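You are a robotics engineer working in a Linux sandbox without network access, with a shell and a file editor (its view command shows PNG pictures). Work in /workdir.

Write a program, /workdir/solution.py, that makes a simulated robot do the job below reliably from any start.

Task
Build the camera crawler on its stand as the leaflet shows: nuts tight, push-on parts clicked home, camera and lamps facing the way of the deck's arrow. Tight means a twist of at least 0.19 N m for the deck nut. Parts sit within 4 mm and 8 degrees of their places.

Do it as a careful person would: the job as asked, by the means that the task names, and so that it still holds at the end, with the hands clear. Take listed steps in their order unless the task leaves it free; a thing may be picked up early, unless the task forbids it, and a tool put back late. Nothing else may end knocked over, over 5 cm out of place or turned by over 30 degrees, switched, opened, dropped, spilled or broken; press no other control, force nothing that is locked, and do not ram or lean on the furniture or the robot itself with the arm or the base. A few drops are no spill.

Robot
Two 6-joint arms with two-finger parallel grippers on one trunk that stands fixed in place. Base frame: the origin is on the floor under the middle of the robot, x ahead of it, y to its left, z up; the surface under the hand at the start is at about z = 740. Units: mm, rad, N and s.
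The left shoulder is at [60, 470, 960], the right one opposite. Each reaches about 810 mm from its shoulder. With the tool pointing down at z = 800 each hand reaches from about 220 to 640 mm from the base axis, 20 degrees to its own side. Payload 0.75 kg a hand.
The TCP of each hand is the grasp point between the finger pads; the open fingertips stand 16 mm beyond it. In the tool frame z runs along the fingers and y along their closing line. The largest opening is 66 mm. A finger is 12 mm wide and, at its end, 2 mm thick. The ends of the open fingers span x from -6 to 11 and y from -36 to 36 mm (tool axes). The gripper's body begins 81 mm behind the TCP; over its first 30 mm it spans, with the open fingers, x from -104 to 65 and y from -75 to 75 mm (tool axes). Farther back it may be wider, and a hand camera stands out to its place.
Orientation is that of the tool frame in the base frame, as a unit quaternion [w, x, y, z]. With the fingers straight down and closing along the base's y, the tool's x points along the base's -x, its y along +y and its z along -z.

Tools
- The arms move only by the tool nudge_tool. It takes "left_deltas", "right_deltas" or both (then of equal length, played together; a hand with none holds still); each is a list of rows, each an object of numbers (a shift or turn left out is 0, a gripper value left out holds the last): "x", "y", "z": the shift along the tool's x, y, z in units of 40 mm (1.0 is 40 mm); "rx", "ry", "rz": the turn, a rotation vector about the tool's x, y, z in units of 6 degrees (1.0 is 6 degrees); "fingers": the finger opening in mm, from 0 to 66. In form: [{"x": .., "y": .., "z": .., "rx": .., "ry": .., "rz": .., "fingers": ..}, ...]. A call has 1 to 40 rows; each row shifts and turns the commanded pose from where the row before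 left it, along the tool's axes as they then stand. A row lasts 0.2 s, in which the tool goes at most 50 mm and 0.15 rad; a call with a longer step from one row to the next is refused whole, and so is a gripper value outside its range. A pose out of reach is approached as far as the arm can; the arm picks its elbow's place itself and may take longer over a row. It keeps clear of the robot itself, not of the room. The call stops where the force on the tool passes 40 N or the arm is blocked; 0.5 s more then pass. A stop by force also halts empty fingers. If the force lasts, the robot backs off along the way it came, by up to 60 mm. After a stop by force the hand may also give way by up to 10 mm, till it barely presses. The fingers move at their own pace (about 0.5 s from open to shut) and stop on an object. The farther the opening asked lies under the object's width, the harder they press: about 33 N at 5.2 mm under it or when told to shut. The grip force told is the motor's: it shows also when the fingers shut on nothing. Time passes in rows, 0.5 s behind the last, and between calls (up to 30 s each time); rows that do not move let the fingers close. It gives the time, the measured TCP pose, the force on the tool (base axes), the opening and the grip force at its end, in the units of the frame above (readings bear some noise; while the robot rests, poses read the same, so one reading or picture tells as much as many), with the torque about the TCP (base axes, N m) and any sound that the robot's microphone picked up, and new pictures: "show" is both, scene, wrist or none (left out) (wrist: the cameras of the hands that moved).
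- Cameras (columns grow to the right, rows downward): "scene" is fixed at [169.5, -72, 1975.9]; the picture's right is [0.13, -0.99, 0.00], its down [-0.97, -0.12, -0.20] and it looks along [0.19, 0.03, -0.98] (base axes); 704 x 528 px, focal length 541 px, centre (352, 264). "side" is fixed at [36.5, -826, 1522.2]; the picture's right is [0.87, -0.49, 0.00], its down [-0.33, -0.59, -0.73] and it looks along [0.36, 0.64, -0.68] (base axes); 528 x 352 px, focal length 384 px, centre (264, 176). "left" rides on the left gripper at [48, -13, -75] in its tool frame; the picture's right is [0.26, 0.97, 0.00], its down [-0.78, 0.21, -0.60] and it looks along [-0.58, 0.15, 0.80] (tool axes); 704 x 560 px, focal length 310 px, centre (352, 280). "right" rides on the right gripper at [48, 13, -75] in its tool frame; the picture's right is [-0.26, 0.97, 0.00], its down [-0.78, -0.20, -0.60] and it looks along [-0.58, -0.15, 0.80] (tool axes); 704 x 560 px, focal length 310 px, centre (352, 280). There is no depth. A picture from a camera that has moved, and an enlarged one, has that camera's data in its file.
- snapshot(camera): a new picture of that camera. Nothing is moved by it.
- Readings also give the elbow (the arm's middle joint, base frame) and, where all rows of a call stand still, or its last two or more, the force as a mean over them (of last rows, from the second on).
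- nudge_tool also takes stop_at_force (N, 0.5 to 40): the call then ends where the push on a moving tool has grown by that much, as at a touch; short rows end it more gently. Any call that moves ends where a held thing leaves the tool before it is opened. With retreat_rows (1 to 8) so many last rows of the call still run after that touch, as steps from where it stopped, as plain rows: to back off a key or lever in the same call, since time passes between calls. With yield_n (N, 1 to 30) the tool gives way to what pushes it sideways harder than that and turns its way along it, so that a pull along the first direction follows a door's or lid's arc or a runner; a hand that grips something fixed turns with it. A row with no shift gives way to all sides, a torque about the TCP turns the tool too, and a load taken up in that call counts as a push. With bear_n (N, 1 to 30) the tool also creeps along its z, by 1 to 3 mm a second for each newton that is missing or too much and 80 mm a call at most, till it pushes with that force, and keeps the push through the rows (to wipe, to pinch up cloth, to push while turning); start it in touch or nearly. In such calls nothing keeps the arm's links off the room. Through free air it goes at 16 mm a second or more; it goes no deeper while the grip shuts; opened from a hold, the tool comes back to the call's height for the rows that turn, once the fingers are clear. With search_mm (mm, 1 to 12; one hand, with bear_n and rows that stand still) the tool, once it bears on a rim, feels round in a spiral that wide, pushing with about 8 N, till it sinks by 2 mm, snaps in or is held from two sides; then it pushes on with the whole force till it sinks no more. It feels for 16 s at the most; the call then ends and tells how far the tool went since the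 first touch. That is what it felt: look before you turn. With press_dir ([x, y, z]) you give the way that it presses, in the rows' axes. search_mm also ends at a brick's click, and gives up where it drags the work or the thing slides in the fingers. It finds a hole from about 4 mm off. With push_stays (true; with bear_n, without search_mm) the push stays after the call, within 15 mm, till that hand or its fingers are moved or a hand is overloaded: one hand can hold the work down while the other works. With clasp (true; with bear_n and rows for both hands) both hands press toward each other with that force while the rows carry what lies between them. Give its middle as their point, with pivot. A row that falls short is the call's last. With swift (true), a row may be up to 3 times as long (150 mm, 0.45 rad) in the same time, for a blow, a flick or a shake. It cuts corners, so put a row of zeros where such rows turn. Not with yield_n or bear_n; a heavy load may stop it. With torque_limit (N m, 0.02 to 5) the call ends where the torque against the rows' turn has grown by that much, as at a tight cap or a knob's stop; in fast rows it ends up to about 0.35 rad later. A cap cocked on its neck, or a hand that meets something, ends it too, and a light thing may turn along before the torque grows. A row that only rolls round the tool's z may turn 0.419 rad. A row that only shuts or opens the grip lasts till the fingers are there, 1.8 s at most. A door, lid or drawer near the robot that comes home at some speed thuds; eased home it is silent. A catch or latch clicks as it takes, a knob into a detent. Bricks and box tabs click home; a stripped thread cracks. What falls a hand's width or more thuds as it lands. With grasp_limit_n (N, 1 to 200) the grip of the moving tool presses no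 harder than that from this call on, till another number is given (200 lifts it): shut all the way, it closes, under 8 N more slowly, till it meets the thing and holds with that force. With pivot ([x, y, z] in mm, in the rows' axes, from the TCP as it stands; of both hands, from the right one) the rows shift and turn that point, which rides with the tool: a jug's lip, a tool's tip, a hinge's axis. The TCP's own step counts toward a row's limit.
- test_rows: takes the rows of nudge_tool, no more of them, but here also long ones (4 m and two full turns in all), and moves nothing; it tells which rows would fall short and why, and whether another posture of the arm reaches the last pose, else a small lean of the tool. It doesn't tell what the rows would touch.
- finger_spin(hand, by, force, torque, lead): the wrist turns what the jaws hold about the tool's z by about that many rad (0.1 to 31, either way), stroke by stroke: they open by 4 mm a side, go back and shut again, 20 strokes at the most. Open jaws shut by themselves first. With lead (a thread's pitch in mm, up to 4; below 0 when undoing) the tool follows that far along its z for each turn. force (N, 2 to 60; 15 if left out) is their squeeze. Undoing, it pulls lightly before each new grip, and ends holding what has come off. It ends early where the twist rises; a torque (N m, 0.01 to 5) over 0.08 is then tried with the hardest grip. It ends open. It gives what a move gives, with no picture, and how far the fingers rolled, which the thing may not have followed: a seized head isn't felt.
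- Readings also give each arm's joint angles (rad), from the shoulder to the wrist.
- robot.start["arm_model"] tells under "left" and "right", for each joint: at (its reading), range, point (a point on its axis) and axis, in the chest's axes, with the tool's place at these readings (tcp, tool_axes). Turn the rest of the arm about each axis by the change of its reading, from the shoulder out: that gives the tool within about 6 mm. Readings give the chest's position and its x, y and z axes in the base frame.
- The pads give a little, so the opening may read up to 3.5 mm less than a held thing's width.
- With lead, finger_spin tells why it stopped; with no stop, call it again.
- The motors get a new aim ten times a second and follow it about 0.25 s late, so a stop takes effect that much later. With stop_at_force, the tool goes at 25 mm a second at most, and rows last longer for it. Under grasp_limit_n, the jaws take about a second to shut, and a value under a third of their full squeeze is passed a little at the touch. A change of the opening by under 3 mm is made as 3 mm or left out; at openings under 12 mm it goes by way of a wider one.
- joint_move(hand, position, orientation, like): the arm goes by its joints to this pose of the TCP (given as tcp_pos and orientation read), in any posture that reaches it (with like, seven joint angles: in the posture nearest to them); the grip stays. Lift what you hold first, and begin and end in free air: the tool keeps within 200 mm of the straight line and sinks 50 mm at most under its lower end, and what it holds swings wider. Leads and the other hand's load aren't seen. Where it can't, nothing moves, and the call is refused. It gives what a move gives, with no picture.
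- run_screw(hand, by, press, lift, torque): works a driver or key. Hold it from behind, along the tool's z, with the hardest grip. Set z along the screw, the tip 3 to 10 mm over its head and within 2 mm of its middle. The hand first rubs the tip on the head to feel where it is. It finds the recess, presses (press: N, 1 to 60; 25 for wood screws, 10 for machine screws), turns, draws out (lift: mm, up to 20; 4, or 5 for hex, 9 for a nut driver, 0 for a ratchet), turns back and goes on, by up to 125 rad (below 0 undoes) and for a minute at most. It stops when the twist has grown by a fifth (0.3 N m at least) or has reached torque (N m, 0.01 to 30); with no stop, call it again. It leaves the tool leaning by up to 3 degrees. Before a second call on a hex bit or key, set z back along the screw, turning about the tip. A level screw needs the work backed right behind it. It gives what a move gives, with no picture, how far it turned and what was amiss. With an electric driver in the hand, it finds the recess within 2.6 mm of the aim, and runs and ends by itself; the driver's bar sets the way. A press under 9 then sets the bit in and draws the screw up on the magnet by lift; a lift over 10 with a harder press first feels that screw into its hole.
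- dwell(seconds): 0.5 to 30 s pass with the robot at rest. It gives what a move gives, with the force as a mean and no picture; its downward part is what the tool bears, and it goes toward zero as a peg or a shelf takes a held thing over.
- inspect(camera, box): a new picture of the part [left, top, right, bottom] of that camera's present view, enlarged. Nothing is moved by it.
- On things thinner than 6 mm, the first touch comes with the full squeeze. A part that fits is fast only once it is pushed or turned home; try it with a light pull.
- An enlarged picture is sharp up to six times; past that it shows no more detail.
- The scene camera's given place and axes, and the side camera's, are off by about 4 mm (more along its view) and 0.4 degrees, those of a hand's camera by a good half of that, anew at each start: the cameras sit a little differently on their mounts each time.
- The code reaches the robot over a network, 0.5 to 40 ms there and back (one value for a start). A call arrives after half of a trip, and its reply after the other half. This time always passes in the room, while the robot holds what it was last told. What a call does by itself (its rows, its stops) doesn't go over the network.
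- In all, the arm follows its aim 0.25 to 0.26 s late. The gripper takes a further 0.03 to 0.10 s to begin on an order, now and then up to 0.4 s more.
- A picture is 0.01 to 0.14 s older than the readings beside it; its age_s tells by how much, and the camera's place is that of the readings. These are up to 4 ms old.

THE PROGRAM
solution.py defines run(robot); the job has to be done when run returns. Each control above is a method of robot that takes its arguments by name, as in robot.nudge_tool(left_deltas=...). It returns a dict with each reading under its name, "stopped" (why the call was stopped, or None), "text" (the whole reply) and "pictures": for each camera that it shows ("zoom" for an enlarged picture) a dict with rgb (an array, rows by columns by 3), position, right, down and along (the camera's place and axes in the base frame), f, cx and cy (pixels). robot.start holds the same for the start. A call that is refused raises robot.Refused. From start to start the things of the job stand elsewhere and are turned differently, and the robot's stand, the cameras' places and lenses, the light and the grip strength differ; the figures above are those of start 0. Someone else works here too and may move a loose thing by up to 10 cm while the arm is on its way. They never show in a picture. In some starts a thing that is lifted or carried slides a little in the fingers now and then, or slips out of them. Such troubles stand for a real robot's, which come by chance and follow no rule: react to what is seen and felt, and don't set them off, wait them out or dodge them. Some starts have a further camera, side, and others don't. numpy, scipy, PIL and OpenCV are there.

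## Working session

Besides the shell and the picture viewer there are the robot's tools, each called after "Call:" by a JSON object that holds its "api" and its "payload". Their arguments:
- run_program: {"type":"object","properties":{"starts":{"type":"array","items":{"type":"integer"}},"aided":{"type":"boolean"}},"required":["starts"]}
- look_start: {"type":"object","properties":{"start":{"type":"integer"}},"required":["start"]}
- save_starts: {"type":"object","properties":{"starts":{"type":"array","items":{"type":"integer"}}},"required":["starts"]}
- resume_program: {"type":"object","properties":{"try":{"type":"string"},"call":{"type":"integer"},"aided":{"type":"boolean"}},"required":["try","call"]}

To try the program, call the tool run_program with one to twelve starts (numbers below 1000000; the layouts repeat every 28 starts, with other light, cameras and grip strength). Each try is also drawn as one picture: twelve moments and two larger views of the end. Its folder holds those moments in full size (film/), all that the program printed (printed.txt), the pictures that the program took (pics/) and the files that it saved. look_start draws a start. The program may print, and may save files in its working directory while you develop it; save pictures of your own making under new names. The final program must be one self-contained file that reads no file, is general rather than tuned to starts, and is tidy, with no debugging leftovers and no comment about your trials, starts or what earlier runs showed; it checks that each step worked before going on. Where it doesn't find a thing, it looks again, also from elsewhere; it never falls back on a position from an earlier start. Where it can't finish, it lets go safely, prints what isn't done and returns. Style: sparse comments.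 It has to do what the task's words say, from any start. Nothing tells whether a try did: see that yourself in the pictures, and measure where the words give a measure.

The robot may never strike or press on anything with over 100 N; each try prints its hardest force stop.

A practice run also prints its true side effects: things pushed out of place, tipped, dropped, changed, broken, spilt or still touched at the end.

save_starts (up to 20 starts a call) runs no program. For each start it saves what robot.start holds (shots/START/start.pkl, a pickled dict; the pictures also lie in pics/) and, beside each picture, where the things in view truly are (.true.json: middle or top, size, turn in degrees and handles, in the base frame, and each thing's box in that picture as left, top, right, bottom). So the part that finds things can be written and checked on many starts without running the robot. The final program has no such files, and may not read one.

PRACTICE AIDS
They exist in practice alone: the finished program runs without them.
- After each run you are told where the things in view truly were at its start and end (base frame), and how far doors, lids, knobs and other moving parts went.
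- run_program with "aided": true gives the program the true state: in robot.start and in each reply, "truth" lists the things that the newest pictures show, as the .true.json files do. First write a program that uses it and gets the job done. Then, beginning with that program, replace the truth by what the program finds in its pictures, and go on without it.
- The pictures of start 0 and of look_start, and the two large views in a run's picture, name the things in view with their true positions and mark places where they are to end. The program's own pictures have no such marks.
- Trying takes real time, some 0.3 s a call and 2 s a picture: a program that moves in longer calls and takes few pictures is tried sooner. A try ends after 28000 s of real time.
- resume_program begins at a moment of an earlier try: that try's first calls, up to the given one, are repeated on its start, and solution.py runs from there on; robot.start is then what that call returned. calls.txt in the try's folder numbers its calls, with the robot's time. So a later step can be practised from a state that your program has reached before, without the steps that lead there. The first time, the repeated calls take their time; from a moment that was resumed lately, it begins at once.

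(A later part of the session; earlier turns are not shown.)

```bash
cd /workdir/dev; cat p4_parts.py p5_arm.py
```

```text
# ---------------------------------------------------------------- the kit

BOTH = (-1, 1)
PAD = np.array([3.6, 0.0, 9.0])
TIP = np.array([3.6, 0.0, 16.5])


def pin(x, y, zs, radius, tip):
    return [rod((x, y, zs[0]), (x, y, zs[1] - 1.5), radius, METAL, False), peg(x, y, (zs[1] - 0.9, zs[1]), tip, METAL)]


def bevelled(x, y, z, bevel, paint):
    return hull([(i * (x - b), j * (y - b), k * (z - bevel + b)) for i, j, k in itertools.product(BOTH, repeat=3)
                 for b in (0, bevel)], paint)


def stand_solids():
    solids = [box((-85, 85), (-48, 48), (0, 12), MOSS, 2), box((-55, 55), (-36, 36), (12, 46), MOSS)]
    for i, j in itertools.product(BOTH, BOTH):
        levels = ((46, 55, 28.8), (52.4, 55, 28.8), (56, 53.5, 31))
        solids.append(hull([(i * x, j * y, z) for z, end, face in levels for x in (34, end) for y in (face, 36)], MOSS))
    return solids


def chassis_solids():
    solids, wall = [box((-35.7, 35.7), (-18.2, 18.2), (0, 14), SLATE)], (0, 26)
    for i in BOTH:
        solids += [box((-35.7, 35.7), (i * 18.2, i * 28), wall, SLATE), box((i * 35.7, i * 56), (-28, 28), wall, SLATE),
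                   box((i * 56, i * 60.4), (-49.5, 49.5), wall, SLATE), box((i * 95.6, i * 100), (-49.5, 49.5), wall, SLATE),
                   box((i * 60.4, i * 95.6), (-4.4, 4.4), wall, SLATE), box((i * 100, i * 125), (-26, 26), (0, 10), SLATE),
                   peg(i * 50, 0, (26, 43.8), 7.4, METAL), *pin(i * 50, 0, (43.8, 61.3), 3, 1.9)]
        for j in BOTH:
            side = (j * 45.6, j * 49.5)
            solids += [box((i * 60.4, i * 95.6), (j * 4.4, j * 45.6), (0, 10), SLATE),
                       box((i * 60.4, i * 73.4), side, wall, SLATE), box((i * 82.6, i * 95.6), side, wall, SLATE),
                       box((i * 73.4, i * 82.6), side, (0, 17.2), SLATE), *pin(i * 113, j * 16, (10, 25.5), 2.9, 2)]
    return solids


def deck_solids():
    solids = [box((-100, 100), (-48, 48), (0, 4), ORANGE), *walls(0, 0, (9.4, 9.4), 5.9, (4, 22), ORANGE),
              *walls(-83, 0, (12.4, 20.4), 2.4, (4, 10), ORANGE),
              hull([(x, y, z) for x, y in ((72, 9.4), (72, -9.4), (97.3, 0)) for z in (3, 4.1)], WHITE)]
    for i in BOTH:
        solids += [peg(i * 50, 0, (3.5, 4.05), 3.7, BLACK), *pin(-86, i * 38, (4, 15.4), 2.4, 1.2),
                   *pin(38, i * 40, (4, 15.1), 2.9, 1.5), *pin(-38, i * 40, (4, 15.1), 2.9, 1.5),
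                   hull([(82 + a * h, i * 30 + b * h, z) for h, z in ((3.7, 4), (3.7, 13.7), (2.6, 15))
                         for a in BOTH for b in BOTH], BLACK)]
    return solids


def bar_solids():
    half = [(38, 0, 19)] + [(21 + 17 * np.cos(a), 0, 76.5 + 17 * np.sin(a)) for a in np.linspace(0, np.pi / 2, 4)]
    path = half + [(-x, y, z) for x, y, z in half[::-1]]
    return [peg(i * 38, 0, (0, 19), 6.9, BLACK) for i in BOTH] + [rod(a, b, 5, METAL, False) for a, b in zip(path, path[1:])]


def rack_solids():
    return [box((-168, 168), (-134.5, 134.5), (0, 9), WOOD), *walls(132, -88, (9.5, 9.5), 9, (9, 24), WOOD),
            *(box((x, x + 40), (-22, 118), (9, 31), WOOD) for x in (30, 120)),
            *(box((x - 3.6, x + 3.6), (-3.6, 3.6), (9, 19), WOOD) for x in (-62, -128))]


def leans(centre, axis, width, cost=0.0, pad=PAD, most=180):
    """Tool poses that pinch at centre along axis, up to most degrees from above, each with its width and its cost."""
    R = np.c_[np.cross(axis, np.roll(axis, 1)), axis, np.roll(axis, 1)]
    poses = [frame(centre, R) @ turn(EY, degrees) @ turn(EZ, roll) @ shift(*-pad)
             for degrees in range(0, 360, 15) for roll in (0, 180)]
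    return [(T, width, cost) for T in poses if angle(T[:3, 2], -EZ) < most + 1]


def spins(step):
    return [turn(EZ, degrees) for degrees in range(0, 360, step)]


class Kind:
    """A kind of thing. It looks the same in its twin poses and can lie with each of its rests pointing up;
    lays are the rests that it may be put down in."""

    def __init__(self, name, solids, count=1, key=None, twins=spins(360), rests=(EZ,), lays=(0,), grips=(), pitch=2.0):
        self.name, self.count, self.key, self.twins = name, count, key, np.array(twins)
        self.shape = Shape(solids, pitch)
        self.rests = [self.resting(unit(up)) for up in rests]
        self.lays = [self.rests[i] for i in lays]
        self.grips, self.widths, self.grip_costs = (np.array([grip[i] for grip in grips]) for i in range(3))

    def resting(self, up):
        T = frame(R=align(up, EZ) if up[2] > -0.999 else rot(EX * np.pi))
        return shift(*-apply(T, self.shape.middle)[:2], -apply(T, self.shape.skin)[:, 2].min()) @ T

    def twin_near(self, T, guess):
        return min(T @ self.twins, key=lambda S: norm(gap(S, guess) * (1, 1, 1, 50, 50, 50)))


def propped(x, z, degrees):
    return np.array([x, np.tan(degrees * DEG), z])


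SIX_WAYS = (EZ, EY, -EY, EX, -EX, -EZ)
LEAFLET = Kind("leaflet", [hull([(x + t, y, z) for x, z in ((0, 3), (149, 260)) for y in (-210, 210) for t in (0, 3)], WHITE)],
               key=WHITE, pitch=6)
RACK = Kind("parts rack", rack_solids(), key=WOOD, pitch=4)
BOARD = Kind("board", [box((-167, 167), (-128, 128), (0, 9), WOOD),
                       *(box((x - 5, x + 5), (-106, -22), (9, 18), WOOD) for x in (-8, 132))], key=WOOD, pitch=4)
STAND = Kind("stand", stand_solids(), key=MOSS, twins=spins(180),
             grips=[g for j in BOTH for z, cost in ((54.4, 0), (56, 0.5))
                    for g in leans((44, j * 32.4, z), EY, 7.2, cost, most=45) + leans((44.5, j * 32.4, z), EX, 21, cost + 1, most=45)])
CHASSIS = Kind("chassis", chassis_solids(), key=SLATE, twins=spins(180), grips=leans((0, 0, 14), EY, 56))
DECK = Kind("deck", deck_solids(), key=ORANGE, grips=leans((0, 0, 15), EY, 30.6) + leans((0, 0, 15), EX, 30.6))
WHEEL = Kind("wheel unit", [box((-17, 17), (-20, 20), (-13.5, 15.6), METAL), box((-12.2, 12.2), (-16.8, 1.9), (15, 15.8), BLACK),
                            rod((0, 31.4, 0), (0, 52, 0), 38, BLACK), rod((0, 30, 0), (0, 52.6, 0), 22, YELLOW),
                            rod((0, 20, 0), (0, 31.4, 0), 2, METAL)], 4, BLACK,
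             rests=(propped(0, 1, 25.6), EZ, propped(1, 0, 22.5), propped(-1, 0, 22.5), propped(0, -1, 23.8), -EY, EY), lays=(0, 2, 3, 5),
             grips=leans((0, 2, 10), EX, 34, most=60) + leans((0, 0, 12.5), EX, 34, 0.4, most=45) + leans((0, -2, 0), EX, 34, 0.3)
             + leans((0, -2, 1), EZ, 29.5, 0.3)
             + [(turn(EY, a) @ T, *rest) for a in range(0, 360, 30) for T, *rest in leans((0, 41.7, 31.5), EY, 20.6, 3, most=15)])
BATTERY = Kind("battery", [bevelled(35, 17.5, 13.5, 1.5, BLUE)], key=BLUE, twins=spins(180),
               rests=(EZ, EY, -EZ, EX), lays=(0, 1, 3),
               grips=leans((0, 0, 8.5), EY, 35, most=60) + leans((0, 0, 0), EY, 35, 0.3) + leans((0, 0, 0), EZ, 27, 0.3)
               + leans((22, 0, 0), EY, 35, 1))
RECEIVER = Kind("receiver", [bevelled(12, 20, 12, 1.4, GREEN)], key=GREEN, twins=spins(180),
                rests=(EZ, EX, -EZ, EY), lays=(0, 1),
                grips=leans((0, 0, 4), EY, 40, most=75) + leans((0, 0, 2), EX, 24) + leans((0, 0, 0), EY, 40, 0.3))
BUMPER = Kind("bumper", [box((-11, 11), (-45, 45), (0, 20), RED), *(peg(0, j * 16, (-0.05, 20.05), 3.3, BLACK) for j in BOTH)],
              2, RED, twins=spins(180) + [shift(z=20) @ turn(axis, 180) for axis in (EX, EY)], rests=(EZ, EX, EY), lays=(0, 1, 2),
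              grips=leans((0, 0, 21.5), EX, 22, most=45) + leans((0, 0, 11), EX, 22) + leans((0, 0, 10), EZ, 20)
              + leans((0, 34, 10), EZ, 20, 1) + leans((0, 34, 10), EX, 22, 1))
CAMERA = Kind("mast camera", [box((-9, 9), (-9, 9), (0, 46), BLACK), box((-26, 22), (-20, 20), (46, 82), WHITE, 3.5),
                              rod((22, 0, 64), (34, 0, 64), 13, BLACK)], key=BLACK, rests=SIX_WAYS, lays=(1, 2, 3, 5),
              grips=leans((0, 0, 64), EY, 40) + leans((4, 0, 64), EX, 60, 0.7) + leans((-18, 0, 64), EZ, 36, 1)
              + [g for axis in (EX, EY) for g in leans((0, 0, 32), axis, 18, 1.5) + leans((0, 0, 18), axis, 18, 2.5)])
LAMP = Kind("lamp", [*walls(0, 0, (4.5, 4.5), 4.5, (0, 12), YELLOW), box((-14, 14), (-12, 12), (12, 36), YELLOW, 2.5),
                     rod((13, 0, 24), (15, 0, 24), 9.3, METAL)], 2, YELLOW, rests=SIX_WAYS, lays=(0, 1, 2, 3),
            grips=leans((0, 0, 24), EY, 24) + leans((0.5, 0, 24), EX, 29) + leans((0, 0, 18), EZ, 36, 1.5))
NUT = Kind("deck nut", [peg(0, 0, (0, 11), 9, METAL), peg(0, 0, (11, 25), 12.3, METAL), peg(0, 0, (-0.05, 25.05), 3.3, BLACK)],
           2, twins=spins(15), rests=(EZ, EX, -EZ), lays=(0, 1),
           grips=leans((0, 0, 18), EY, 24.6, pad=PAD * EZ) + leans((0, 0, 26), EY, 24.6, 1.5, most=45), pitch=1.5)
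ANTENNA = Kind("antenna", [peg(0, 0, (0, 30), 6.5, BLACK), peg(0, 0, (30, 92.3), 3.3, BLACK)], 2, BLACK, twins=spins(15),
               rests=(EZ, EX), grips=leans((0, 0, 21), EY, 13))
BAR = Kind("roll bar", bar_solids(), 2, BLACK, twins=spins(180), rests=(EZ, EY),
           grips=leans((0, 0, 93.5), EY, 10, pad=PAD + EZ) + leans((38, 0, 50), EX, 10, 3))
FIXTURES = (LEAFLET, RACK, BOARD)
KINDS = (*FIXTURES, STAND, DECK, CHASSIS, BATTERY, RECEIVER, BUMPER, WHEEL, LAMP, CAMERA, BAR, ANTENNA, NUT)
RACK_PLACES = {WHEEL: [shift(x, y, 47) @ turn(EZ, 90) for x in (50, 140) for y in (5.5, 93.5)],
               BAR: [shift(22.5, y, 9) for y in (-68, -114)],
               ANTENNA: [shift(-62, y, 9) for y in (108.5, 58.5)]}


def tips(centre, opening, *axes):
    """Tool poses with the fingertips, so far apart along one of the axes, on a part's top."""
    return opening, np.array([T for axis in axes for T, *_ in leans(centre, axis, opening, pad=TIP, most=45)])


PRESSES = {CHASSIS: tips((0, 0, 26), 44, EY), WHEEL: tips((0, 2, 15.6), 18, EX, EY), BATTERY: tips((0, 0, 13.5), 20, EX, EY),
           BUMPER: tips((0, 0, 20), 50, EY), DECK: tips((0, 0, 4), 56, EX, EY), NUT: tips((0, 0, 25), 13, EY),
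           RECEIVER: tips((0, 0, 12), 12, EX, EY), CAMERA: tips((0, 0, 82), 14, EX, EY), LAMP: tips((0, 0, 36), 5, EX, EY),
           ANTENNA: tips((0, 0, 92.3), 0, EY), BAR: tips((0, 0, 98.5), 26, EX)}


def mark(normal, level, inside, beside, lookalikes):
    """A label, lens or hole on one face: points in it and beside it, and the poses that only it tells apart."""
    u, v = np.roll(normal, 1), np.roll(normal, 2)
    return Mark(normal, *(np.array([normal * level + a * u + b * v for a, b in p]) for p in (inside, beside)), lookalikes)


def grid(us, vs):
    return list(itertools.product(us, vs))


Mark = namedtuple("Mark", "normal inside beside lookalikes")
MARKS = {
    WHEEL: mark(EZ, 15.7, grid((-7, 0, 7), (-12, -7, -2)), grid((-8, 0, 8), (7, 11, 15)), [turn(EY, a) for a in (90, 180, 270)]),
    LAMP: mark(EX, 14.5, grid((-4, 0, 4), (20, 24, 28)), grid((-9.3, 9.3), (14.7, 33.3)), [turn(EZ, 180)]),
    BUMPER: mark(EZ, 20, grid((-1, 1), (-17, -15, 15, 17)), grid((-3, 3), (-28, 0, 28)),
                 [shift(z=10) @ turn(EY, 90) @ shift(z=-10)]),
    BATTERY: mark(EZ, 13.5, grid(range(-24, 25, 2), (-1.5, 0, 1.5)), grid(range(-24, 25, 8), (-9, 9)), [turn(EX, 180)]),
    RECEIVER: mark(EZ, 12, grid((-1.5, 0, 1.5), range(-13, 14)), grid((-7.5, 7.5), range(-12, 13, 6)),
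                   [turn(EY, a) for a in (90, 180, 270)]),
    NUT: mark(EZ, 25, grid((-1, 1), (-1, 1)), grid((-5, 5), (-5, 5)), []),
}


# ---------------------------------------------------------------- the arms

FRICTION = np.array([4.5, 13.5, 6.0, 3.0, 1.8, 5.0]) / 1000
STIFFNESS = np.array([75, 265, 200, 55, 100, 12]) * 1000.0
SLIP = np.array([1.6, 2.7, 3.0, 1.2, 1.8, 1.6]) / 1000
JOINT_SETS = np.array(list(itertools.product((0, 1), repeat=6)))
WIDEST = 66.0
BLADES = Shape([hull([(x, side * (33 + y), z) for xs, ys, z in (((-1.4, 8.8), (0, 0.8), 16.5), ((-20.4, 18.7), (5.3, 26), -36))
                      for x in xs for y in ys], BLACK) for side in BOTH], 1.0)
BLADES.edges = BLADES.edges[BLADES.edges[:, 2] > -25]


class Trouble(Exception):
    """A step did not go as planned."""


@lru_cache
def finger_shape(opening):
    """What the fingers hide from their camera."""
    solids, y = [], opening / 2
    for s in BOTH:
        levels = (((-2.4, 9.8), (-0.5, 1.8), 17.5), ((-27, 23), (6, 29), -52))
        solids += [hull([(x, s * (y + t), z) for xs, ts, z in levels for x in xs for t in ts], FINGER),
                   rod((22, s * (y + 5), -48), (22, s * (y + 24), -48), 10.5, FINGER),
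                   box((-24, 24), (s * (y + 6), s * (y + 28)), (-82, -52), FINGER)]
    return Shape(solids, 50)


def zoom_box(view, points):
    """The smallest box of the picture's own shape that holds the points, as far as the picture does."""
    uv = np.clip(view.pixels(points), 0, view.size)
    half = view.size * np.clip((np.ptp(uv, axis=0) / view.size).max(), 1 / 6, 1) / 2
    middle = np.clip((uv.min(0) + uv.max(0)) / 2, half, view.size - half)
    return [float(x) for x in np.r_[middle - half, middle + half]]


class Arm:
    """Moves one arm in true joint angles, which are the readings plus offsets."""

    def __init__(self, robot, side):
        self.robot, self.side = robot, side
        self.lens = View.of(robot.start["pictures"][side])
        self.offsets, self.drift, self.gains = np.zeros(6), np.zeros(3), np.ones(3)
        self.load = self.hold = self.grip_index = self.snapped = None
        self.read(robot.start)
        self.mount = self.told_mount = frame((47.63, -12.65 * SIDES[side], -75), self.pose[:3, :3].T @ self.lens.T[:3, :3])
        self.drift = (self.lens.T @ inv(self.mount))[:3, 3] - self.pose[:3, 3]
        self.read(robot.start)
        self.aim = self.joints.copy()
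        self.way, self.bias, self.lag = np.zeros((3, 6))
        self.opening, self.adrift = WIDEST, False

    def read(self, reply):
        w, x, y, z = reply[self.side + "_orientation"]
        told = frame(reply[self.side + "_tcp_pos"] + self.drift, Rotation.from_quat([x, y, z, w]).as_matrix())
        joints = inverse(self.side, told)
        if np.isnan(joints).any():
            joints = np.delete(reply[self.side + "_joint angles"], 2) * np.where([1, 0, 0, 1, 0, 1], -SIDES[self.side], 1)
        self.joints, self.width, self.reply = joints, reply[self.side + "_grip_width"], reply
        self.force = np.array(reply[self.side + "_ft_force"])  #D
        self.snapped = self.snapped or "snap" in reply["text"].partition("heard:")[2].partition("\n")[0]

    @property
    def q(self):
        return self.joints + self.offsets

    @property
    def pose(self):
        return forward(self.side, self.q)

    def solve(self, T):
        q = inverse(self.side, T)
        if np.isnan(q).any():
            raise Trouble("a pose is out of reach")
        if q.ndim == 1 and abs(q[5] - self.q[5]) > 5 and abs(q[5]) > 3:
            q[5] -= 2 * np.pi * np.sign(q[5])
        return q

    def rows_to(self, aim):
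        aim = np.clip(aim, LOWEST, HIGHEST)
        for n in itertools.count(max(1, int(np.abs(aim - self.aim).max() / 0.14))):
            poses = [forward(self.side, q) for q in np.linspace(self.aim, aim, n + 1)]
            steps = np.array([gap(a, b) for a, b in zip(poses, poses[1:])])
            if np.linalg.norm(steps[:, :3], axis=1).max() < 42 and np.linalg.norm(steps[:, 3:], axis=1).max() < 0.14:
                self.aim = aim
                return [row_between(a, b) for a, b in zip(poses, poses[1:])]

    def send(self, rows, **options):
        while rows:
            self.read(self.robot.nudge_tool(**{self.side + "_deltas": rows[:40]}, **options))
            trace("nudge", self, len(rows), options)  #D
            rows = rows[40:]
            if self.reply["stopped"] or "out of reach" in self.reply["text"] or "search_mm" in options:
                self.aim, self.adrift = self.joints + self.bias, True
                if not options:
                    raise Trouble(f"the {self.side} arm was stopped: {self.reply['stopped'] or 'out of reach'}")
                break

    def push(self, force, tip):
        """Push straight down at the tip, a point in the tool's frame."""
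        down = -force * EZ
        ahead = jacobian(self.side, self.q).T @ np.r_[down, np.cross(self.pose[:3, :3] @ tip, down)] / STIFFNESS
        self.send(self.rows_to(self.joints + self.bias + ahead + np.clip(ahead, -FRICTION, FRICTION)) + [{}] * 4)

    def press(self, most, tip, lowest):
        """Push down ever harder, till something snaps, the force is the most allowed or the tip has sunk to that height."""
        force, level = 5, apply(self.pose, tip)[2]
        for _ in range(16):
            self.push(force, tip)
            before, level = level, apply(self.pose, tip)[2]
            trace("say", "push", force, level - lowest, self.force, self.width)  #D
            if self.snapped or level < lowest or (force == most and before - level < 1):
                break
            force = min(force + 4 * (before - level < 1.5), most)
        self.follow([self.q], free=False)

    def feel(self, force, search):
        """Feel round for a way down."""
        self.send([{}] * 5, bear_n=force, search_mm=search, press_dir=[float(x) for x in -self.pose[2, :3]])

    def roll(self, by, **options):
        """Turn only the last joint; gives the twist against it."""
        self.send(self.rows_to(self.aim + by * np.eye(6)[5]) + [{}] * 3, **options)
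        return -float(self.reply[self.side + "_wrist_torque"] @ self.pose[:3, 2])

    def anchor(self):
        """In free air, make the robot's commanded pose the one that is reckoned with here."""
        if self.adrift:
            T = forward(self.side, self.joints + self.bias)
            x, y, z, w = Rotation.from_matrix(T[:3, :3]).as_quat()
            before = self.pose  #D
            aim, like = self.joints + self.bias, self.reply[self.side + "_joint angles"]
            self.read(self.robot.joint_move(hand=self.side, position=(T[:3, 3] - self.drift).tolist(),
                                            orientation=[float(w), float(x), float(y), float(z)], like=list(like)))
            trace("say", "anchor", mmdeg(gap(before, self.pose)), (self.bias * 1e3).round())  #D
            self.aim, self.adrift = aim, False

    def follow(self, path, free=True, opening=None):
        """Go through these joint angles, aiming ahead of each joint's friction; then ease off."""
        rows, last = [], self.q
        for q in path:
            way = np.sign(q - last) * (np.abs(q - last) > 1e-4)
            self.way = np.where(way != 0, way, self.way)
            rows += self.rows_to(q - self.offsets + self.bias + way * FRICTION)
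            last = q
        rows += [{}, {}] + self.rows_to(q - self.offsets + self.bias)
        if opening is not None and opening != self.opening:
            self.opening = rows[0]["fingers"] = float(opening)
        self.send(rows)
        self.lag = q - self.q
        if free:
            self.learn()

    def learn(self):
        self.bias, self.lag = self.bias + 0.5 * self.lag, np.zeros(6)

    def line(self, T, **options):
        """Go straight to the pose."""
        start = self.pose
        step = gap(start, T)
        n = 1 + int(max(norm(step[:3]) / 25, norm(step[3:]) / 0.1))
        self.follow([self.solve(moved(start, step * (i + 1) / n)) for i in range(n)], **options)

    def miss(self, T):
        step = gap(self.pose, T)
        return max(norm(step[:3]), 60 * norm(step[3:]))

    def trim(self, T, tip=PAD, upward=0.3):
        """Make a small move toward the pose with only those joints that are worth moving; tells whether any were.
        What counts is the place of the tip, a point in the tool's frame, and its height only by that share."""
        lever = np.eye(6)
        lever[:3, 3:] = -skew(self.pose[:3, :3] @ tip)
        weights = np.array([[1], [1], [upward], [50], [50], [50]]) * lever
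        J, miss = weights @ jacobian(self.side, self.q), weights @ gap(self.pose, T)
        steps = np.linalg.pinv(J * JOINT_SETS[:, None], 1e-6) @ miss * JOINT_SETS
        slips = np.linalg.norm(J, axis=0) * SLIP * JOINT_SETS * np.where(steps * self.way > 0, 0.5, 1)
        step = steps[np.argmin(((steps @ J.T - miss) ** 2 + slips ** 2).sum(1))]
        if step.any():
            self.follow([self.q + step / 2, self.q + step])
        return bool(step.any())

    def reach(self, T, within=0.7, tries=4, tip=PAD, upward=0.3):
        """Go straight to the pose and correct what is left."""
        if self.miss(T) > 6:
            self.line(T)
        for _ in range(tries):
            off = (apply(T, tip) - apply(self.pose, tip)) * (1, 1, upward)
            trace("reach", off, gap(self.pose, T))  #D
            if max(norm(off), 40 * norm(gap(self.pose, T)[3:])) < within or not self.trim(T, tip, upward):
                break

    def grip(self, opening):
        self.opening = float(opening)
        self.send([{"fingers": self.opening}])

    def camera(self, joints=None):
        return forward(self.side, (self.joints if joints is None else joints) + self.offsets) @ self.mount

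    def picture(self, points=None):
        """A view from the hand, enlarged round the points, and the joint readings that go with it."""
        if points is None:
            picture = self.robot.snapshot(camera=self.side)["pictures"][self.side]
        else:
            whole = View(self.lens.rgb, self.lens.f, *self.lens.centre, self.camera())
            picture = self.robot.inspect(camera=self.side, box=zoom_box(whole, points))["pictures"]["zoom"]
        view = View.of(picture, self.gains)
        joints = inverse(self.side, view.T @ inv(self.told_mount))
        view.joints = self.joints if np.isnan(joints).any() else joints
        view.T = self.camera(view.joints)
        view.hand = view.T @ inv(self.mount)
        view.hidden = [(finger_shape(round(self.width)), view.hand)]
        return view

    def find_fingers(self, views):
        """Set the camera's mount by the open fingers in its views."""
        views = [View(v.rgb, v.f, *v.centre, self.told_mount) for v in views]
        prior = spread(2, 0.25)
        starts = [seek(v, BLADES, np.eye(4), prior, (), 5, depths=(-2.5, 0, 2.5)) for v in views[:3]]
        found = fit(views, BLADES, np.eye(4), prior, spans=(4, 2), start=max(starts, key=lambda f: f.score).T)
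        trace("fingers", self.side, found.score, gap(np.eye(4), found.T))  #D
        if found.score > 0.3:
            self.mount = inv(found.T) @ self.told_mount


Sighting = namedtuple("Sighting", "arm joints thing seen info")


def sighting(arm, view, thing, found, prior):
    """What a fit tells of the thing's pose before the camera, apart from the prior and with the slop of the arm."""
    back = np.kron(np.eye(2), view.T[:3, :3].T)
    doubt = np.linalg.inv(found.info - 0.9 * prior) + np.linalg.inv(spread(*((0.5, 0.15) if arm else (1.0, 0.5))))
    return Sighting(arm, view.joints if arm else view.T, thing, inv(view.T) @ found.T,
                    np.linalg.cholesky(np.linalg.inv(back @ doubt @ back.T)).T)


def calibrate(arms, sightings, flat):
    """Solve for joint offsets, camera mounts, the scene camera's error and the poses of the things seen."""
    things = list(dict.fromkeys(s.thing for s in sightings))
    sizes = np.concatenate([np.r_[[0.03] * 6, [0.3] * 3, [0.3 * DEG] * 3]] * 2 + [[4, 4, 7, 0.007, 0.007, 0.007]] +
                           [[20, 20, 0.2, 0.001, 0.001, 0.2] if t in flat else [20, 20, 10, 0.2, 0.2, 0.2] for t in things])

    def unpack(x):
        x = (x * sizes).reshape(-1, 6)
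        mounts = [moved(shift(z=10), x[2 * i + 1]) @ shift(z=-10) @ arm.mount for i, arm in enumerate(arms)]
        return (x[0], x[2]), mounts, moved(np.eye(4), x[4]), [moved(t.T, step) for t, step in zip(things, x[5:])]

    def misses(x):
        offsets, mounts, scene, poses = unpack(x)
        out = []
        for s in sightings:
            i = arms.index(s.arm) if s.arm else None
            eye = forward(s.arm.side, s.joints + offsets[i]) @ mounts[i] if s.arm else s.joints @ scene
            out.append(s.info @ gap(s.seen, inv(eye) @ poses[things.index(s.thing)]))
        return np.r_[np.ravel(out), x]

    result = least_squares(misses, np.zeros(len(sizes)), loss="soft_l1", f_scale=1.5, max_nfev=25, ftol=1e-4)
    offsets, mounts, scene, poses = unpack(result.x)
    trace("calibrate", np.abs(result.fun[:6 * len(sightings)]).reshape(-1, 6).max(1), (result.x * sizes)[:30].reshape(-1, 6) * [1e3, 1e3, 1e3, 1e3, 1e3, 1e3])  #D
    for arm, offset, mount in zip(arms, offsets, mounts):
        arm.offsets, arm.mount = offset, mount
    for thing, T in zip(things, poses):
        thing.T = T
    return scene
```

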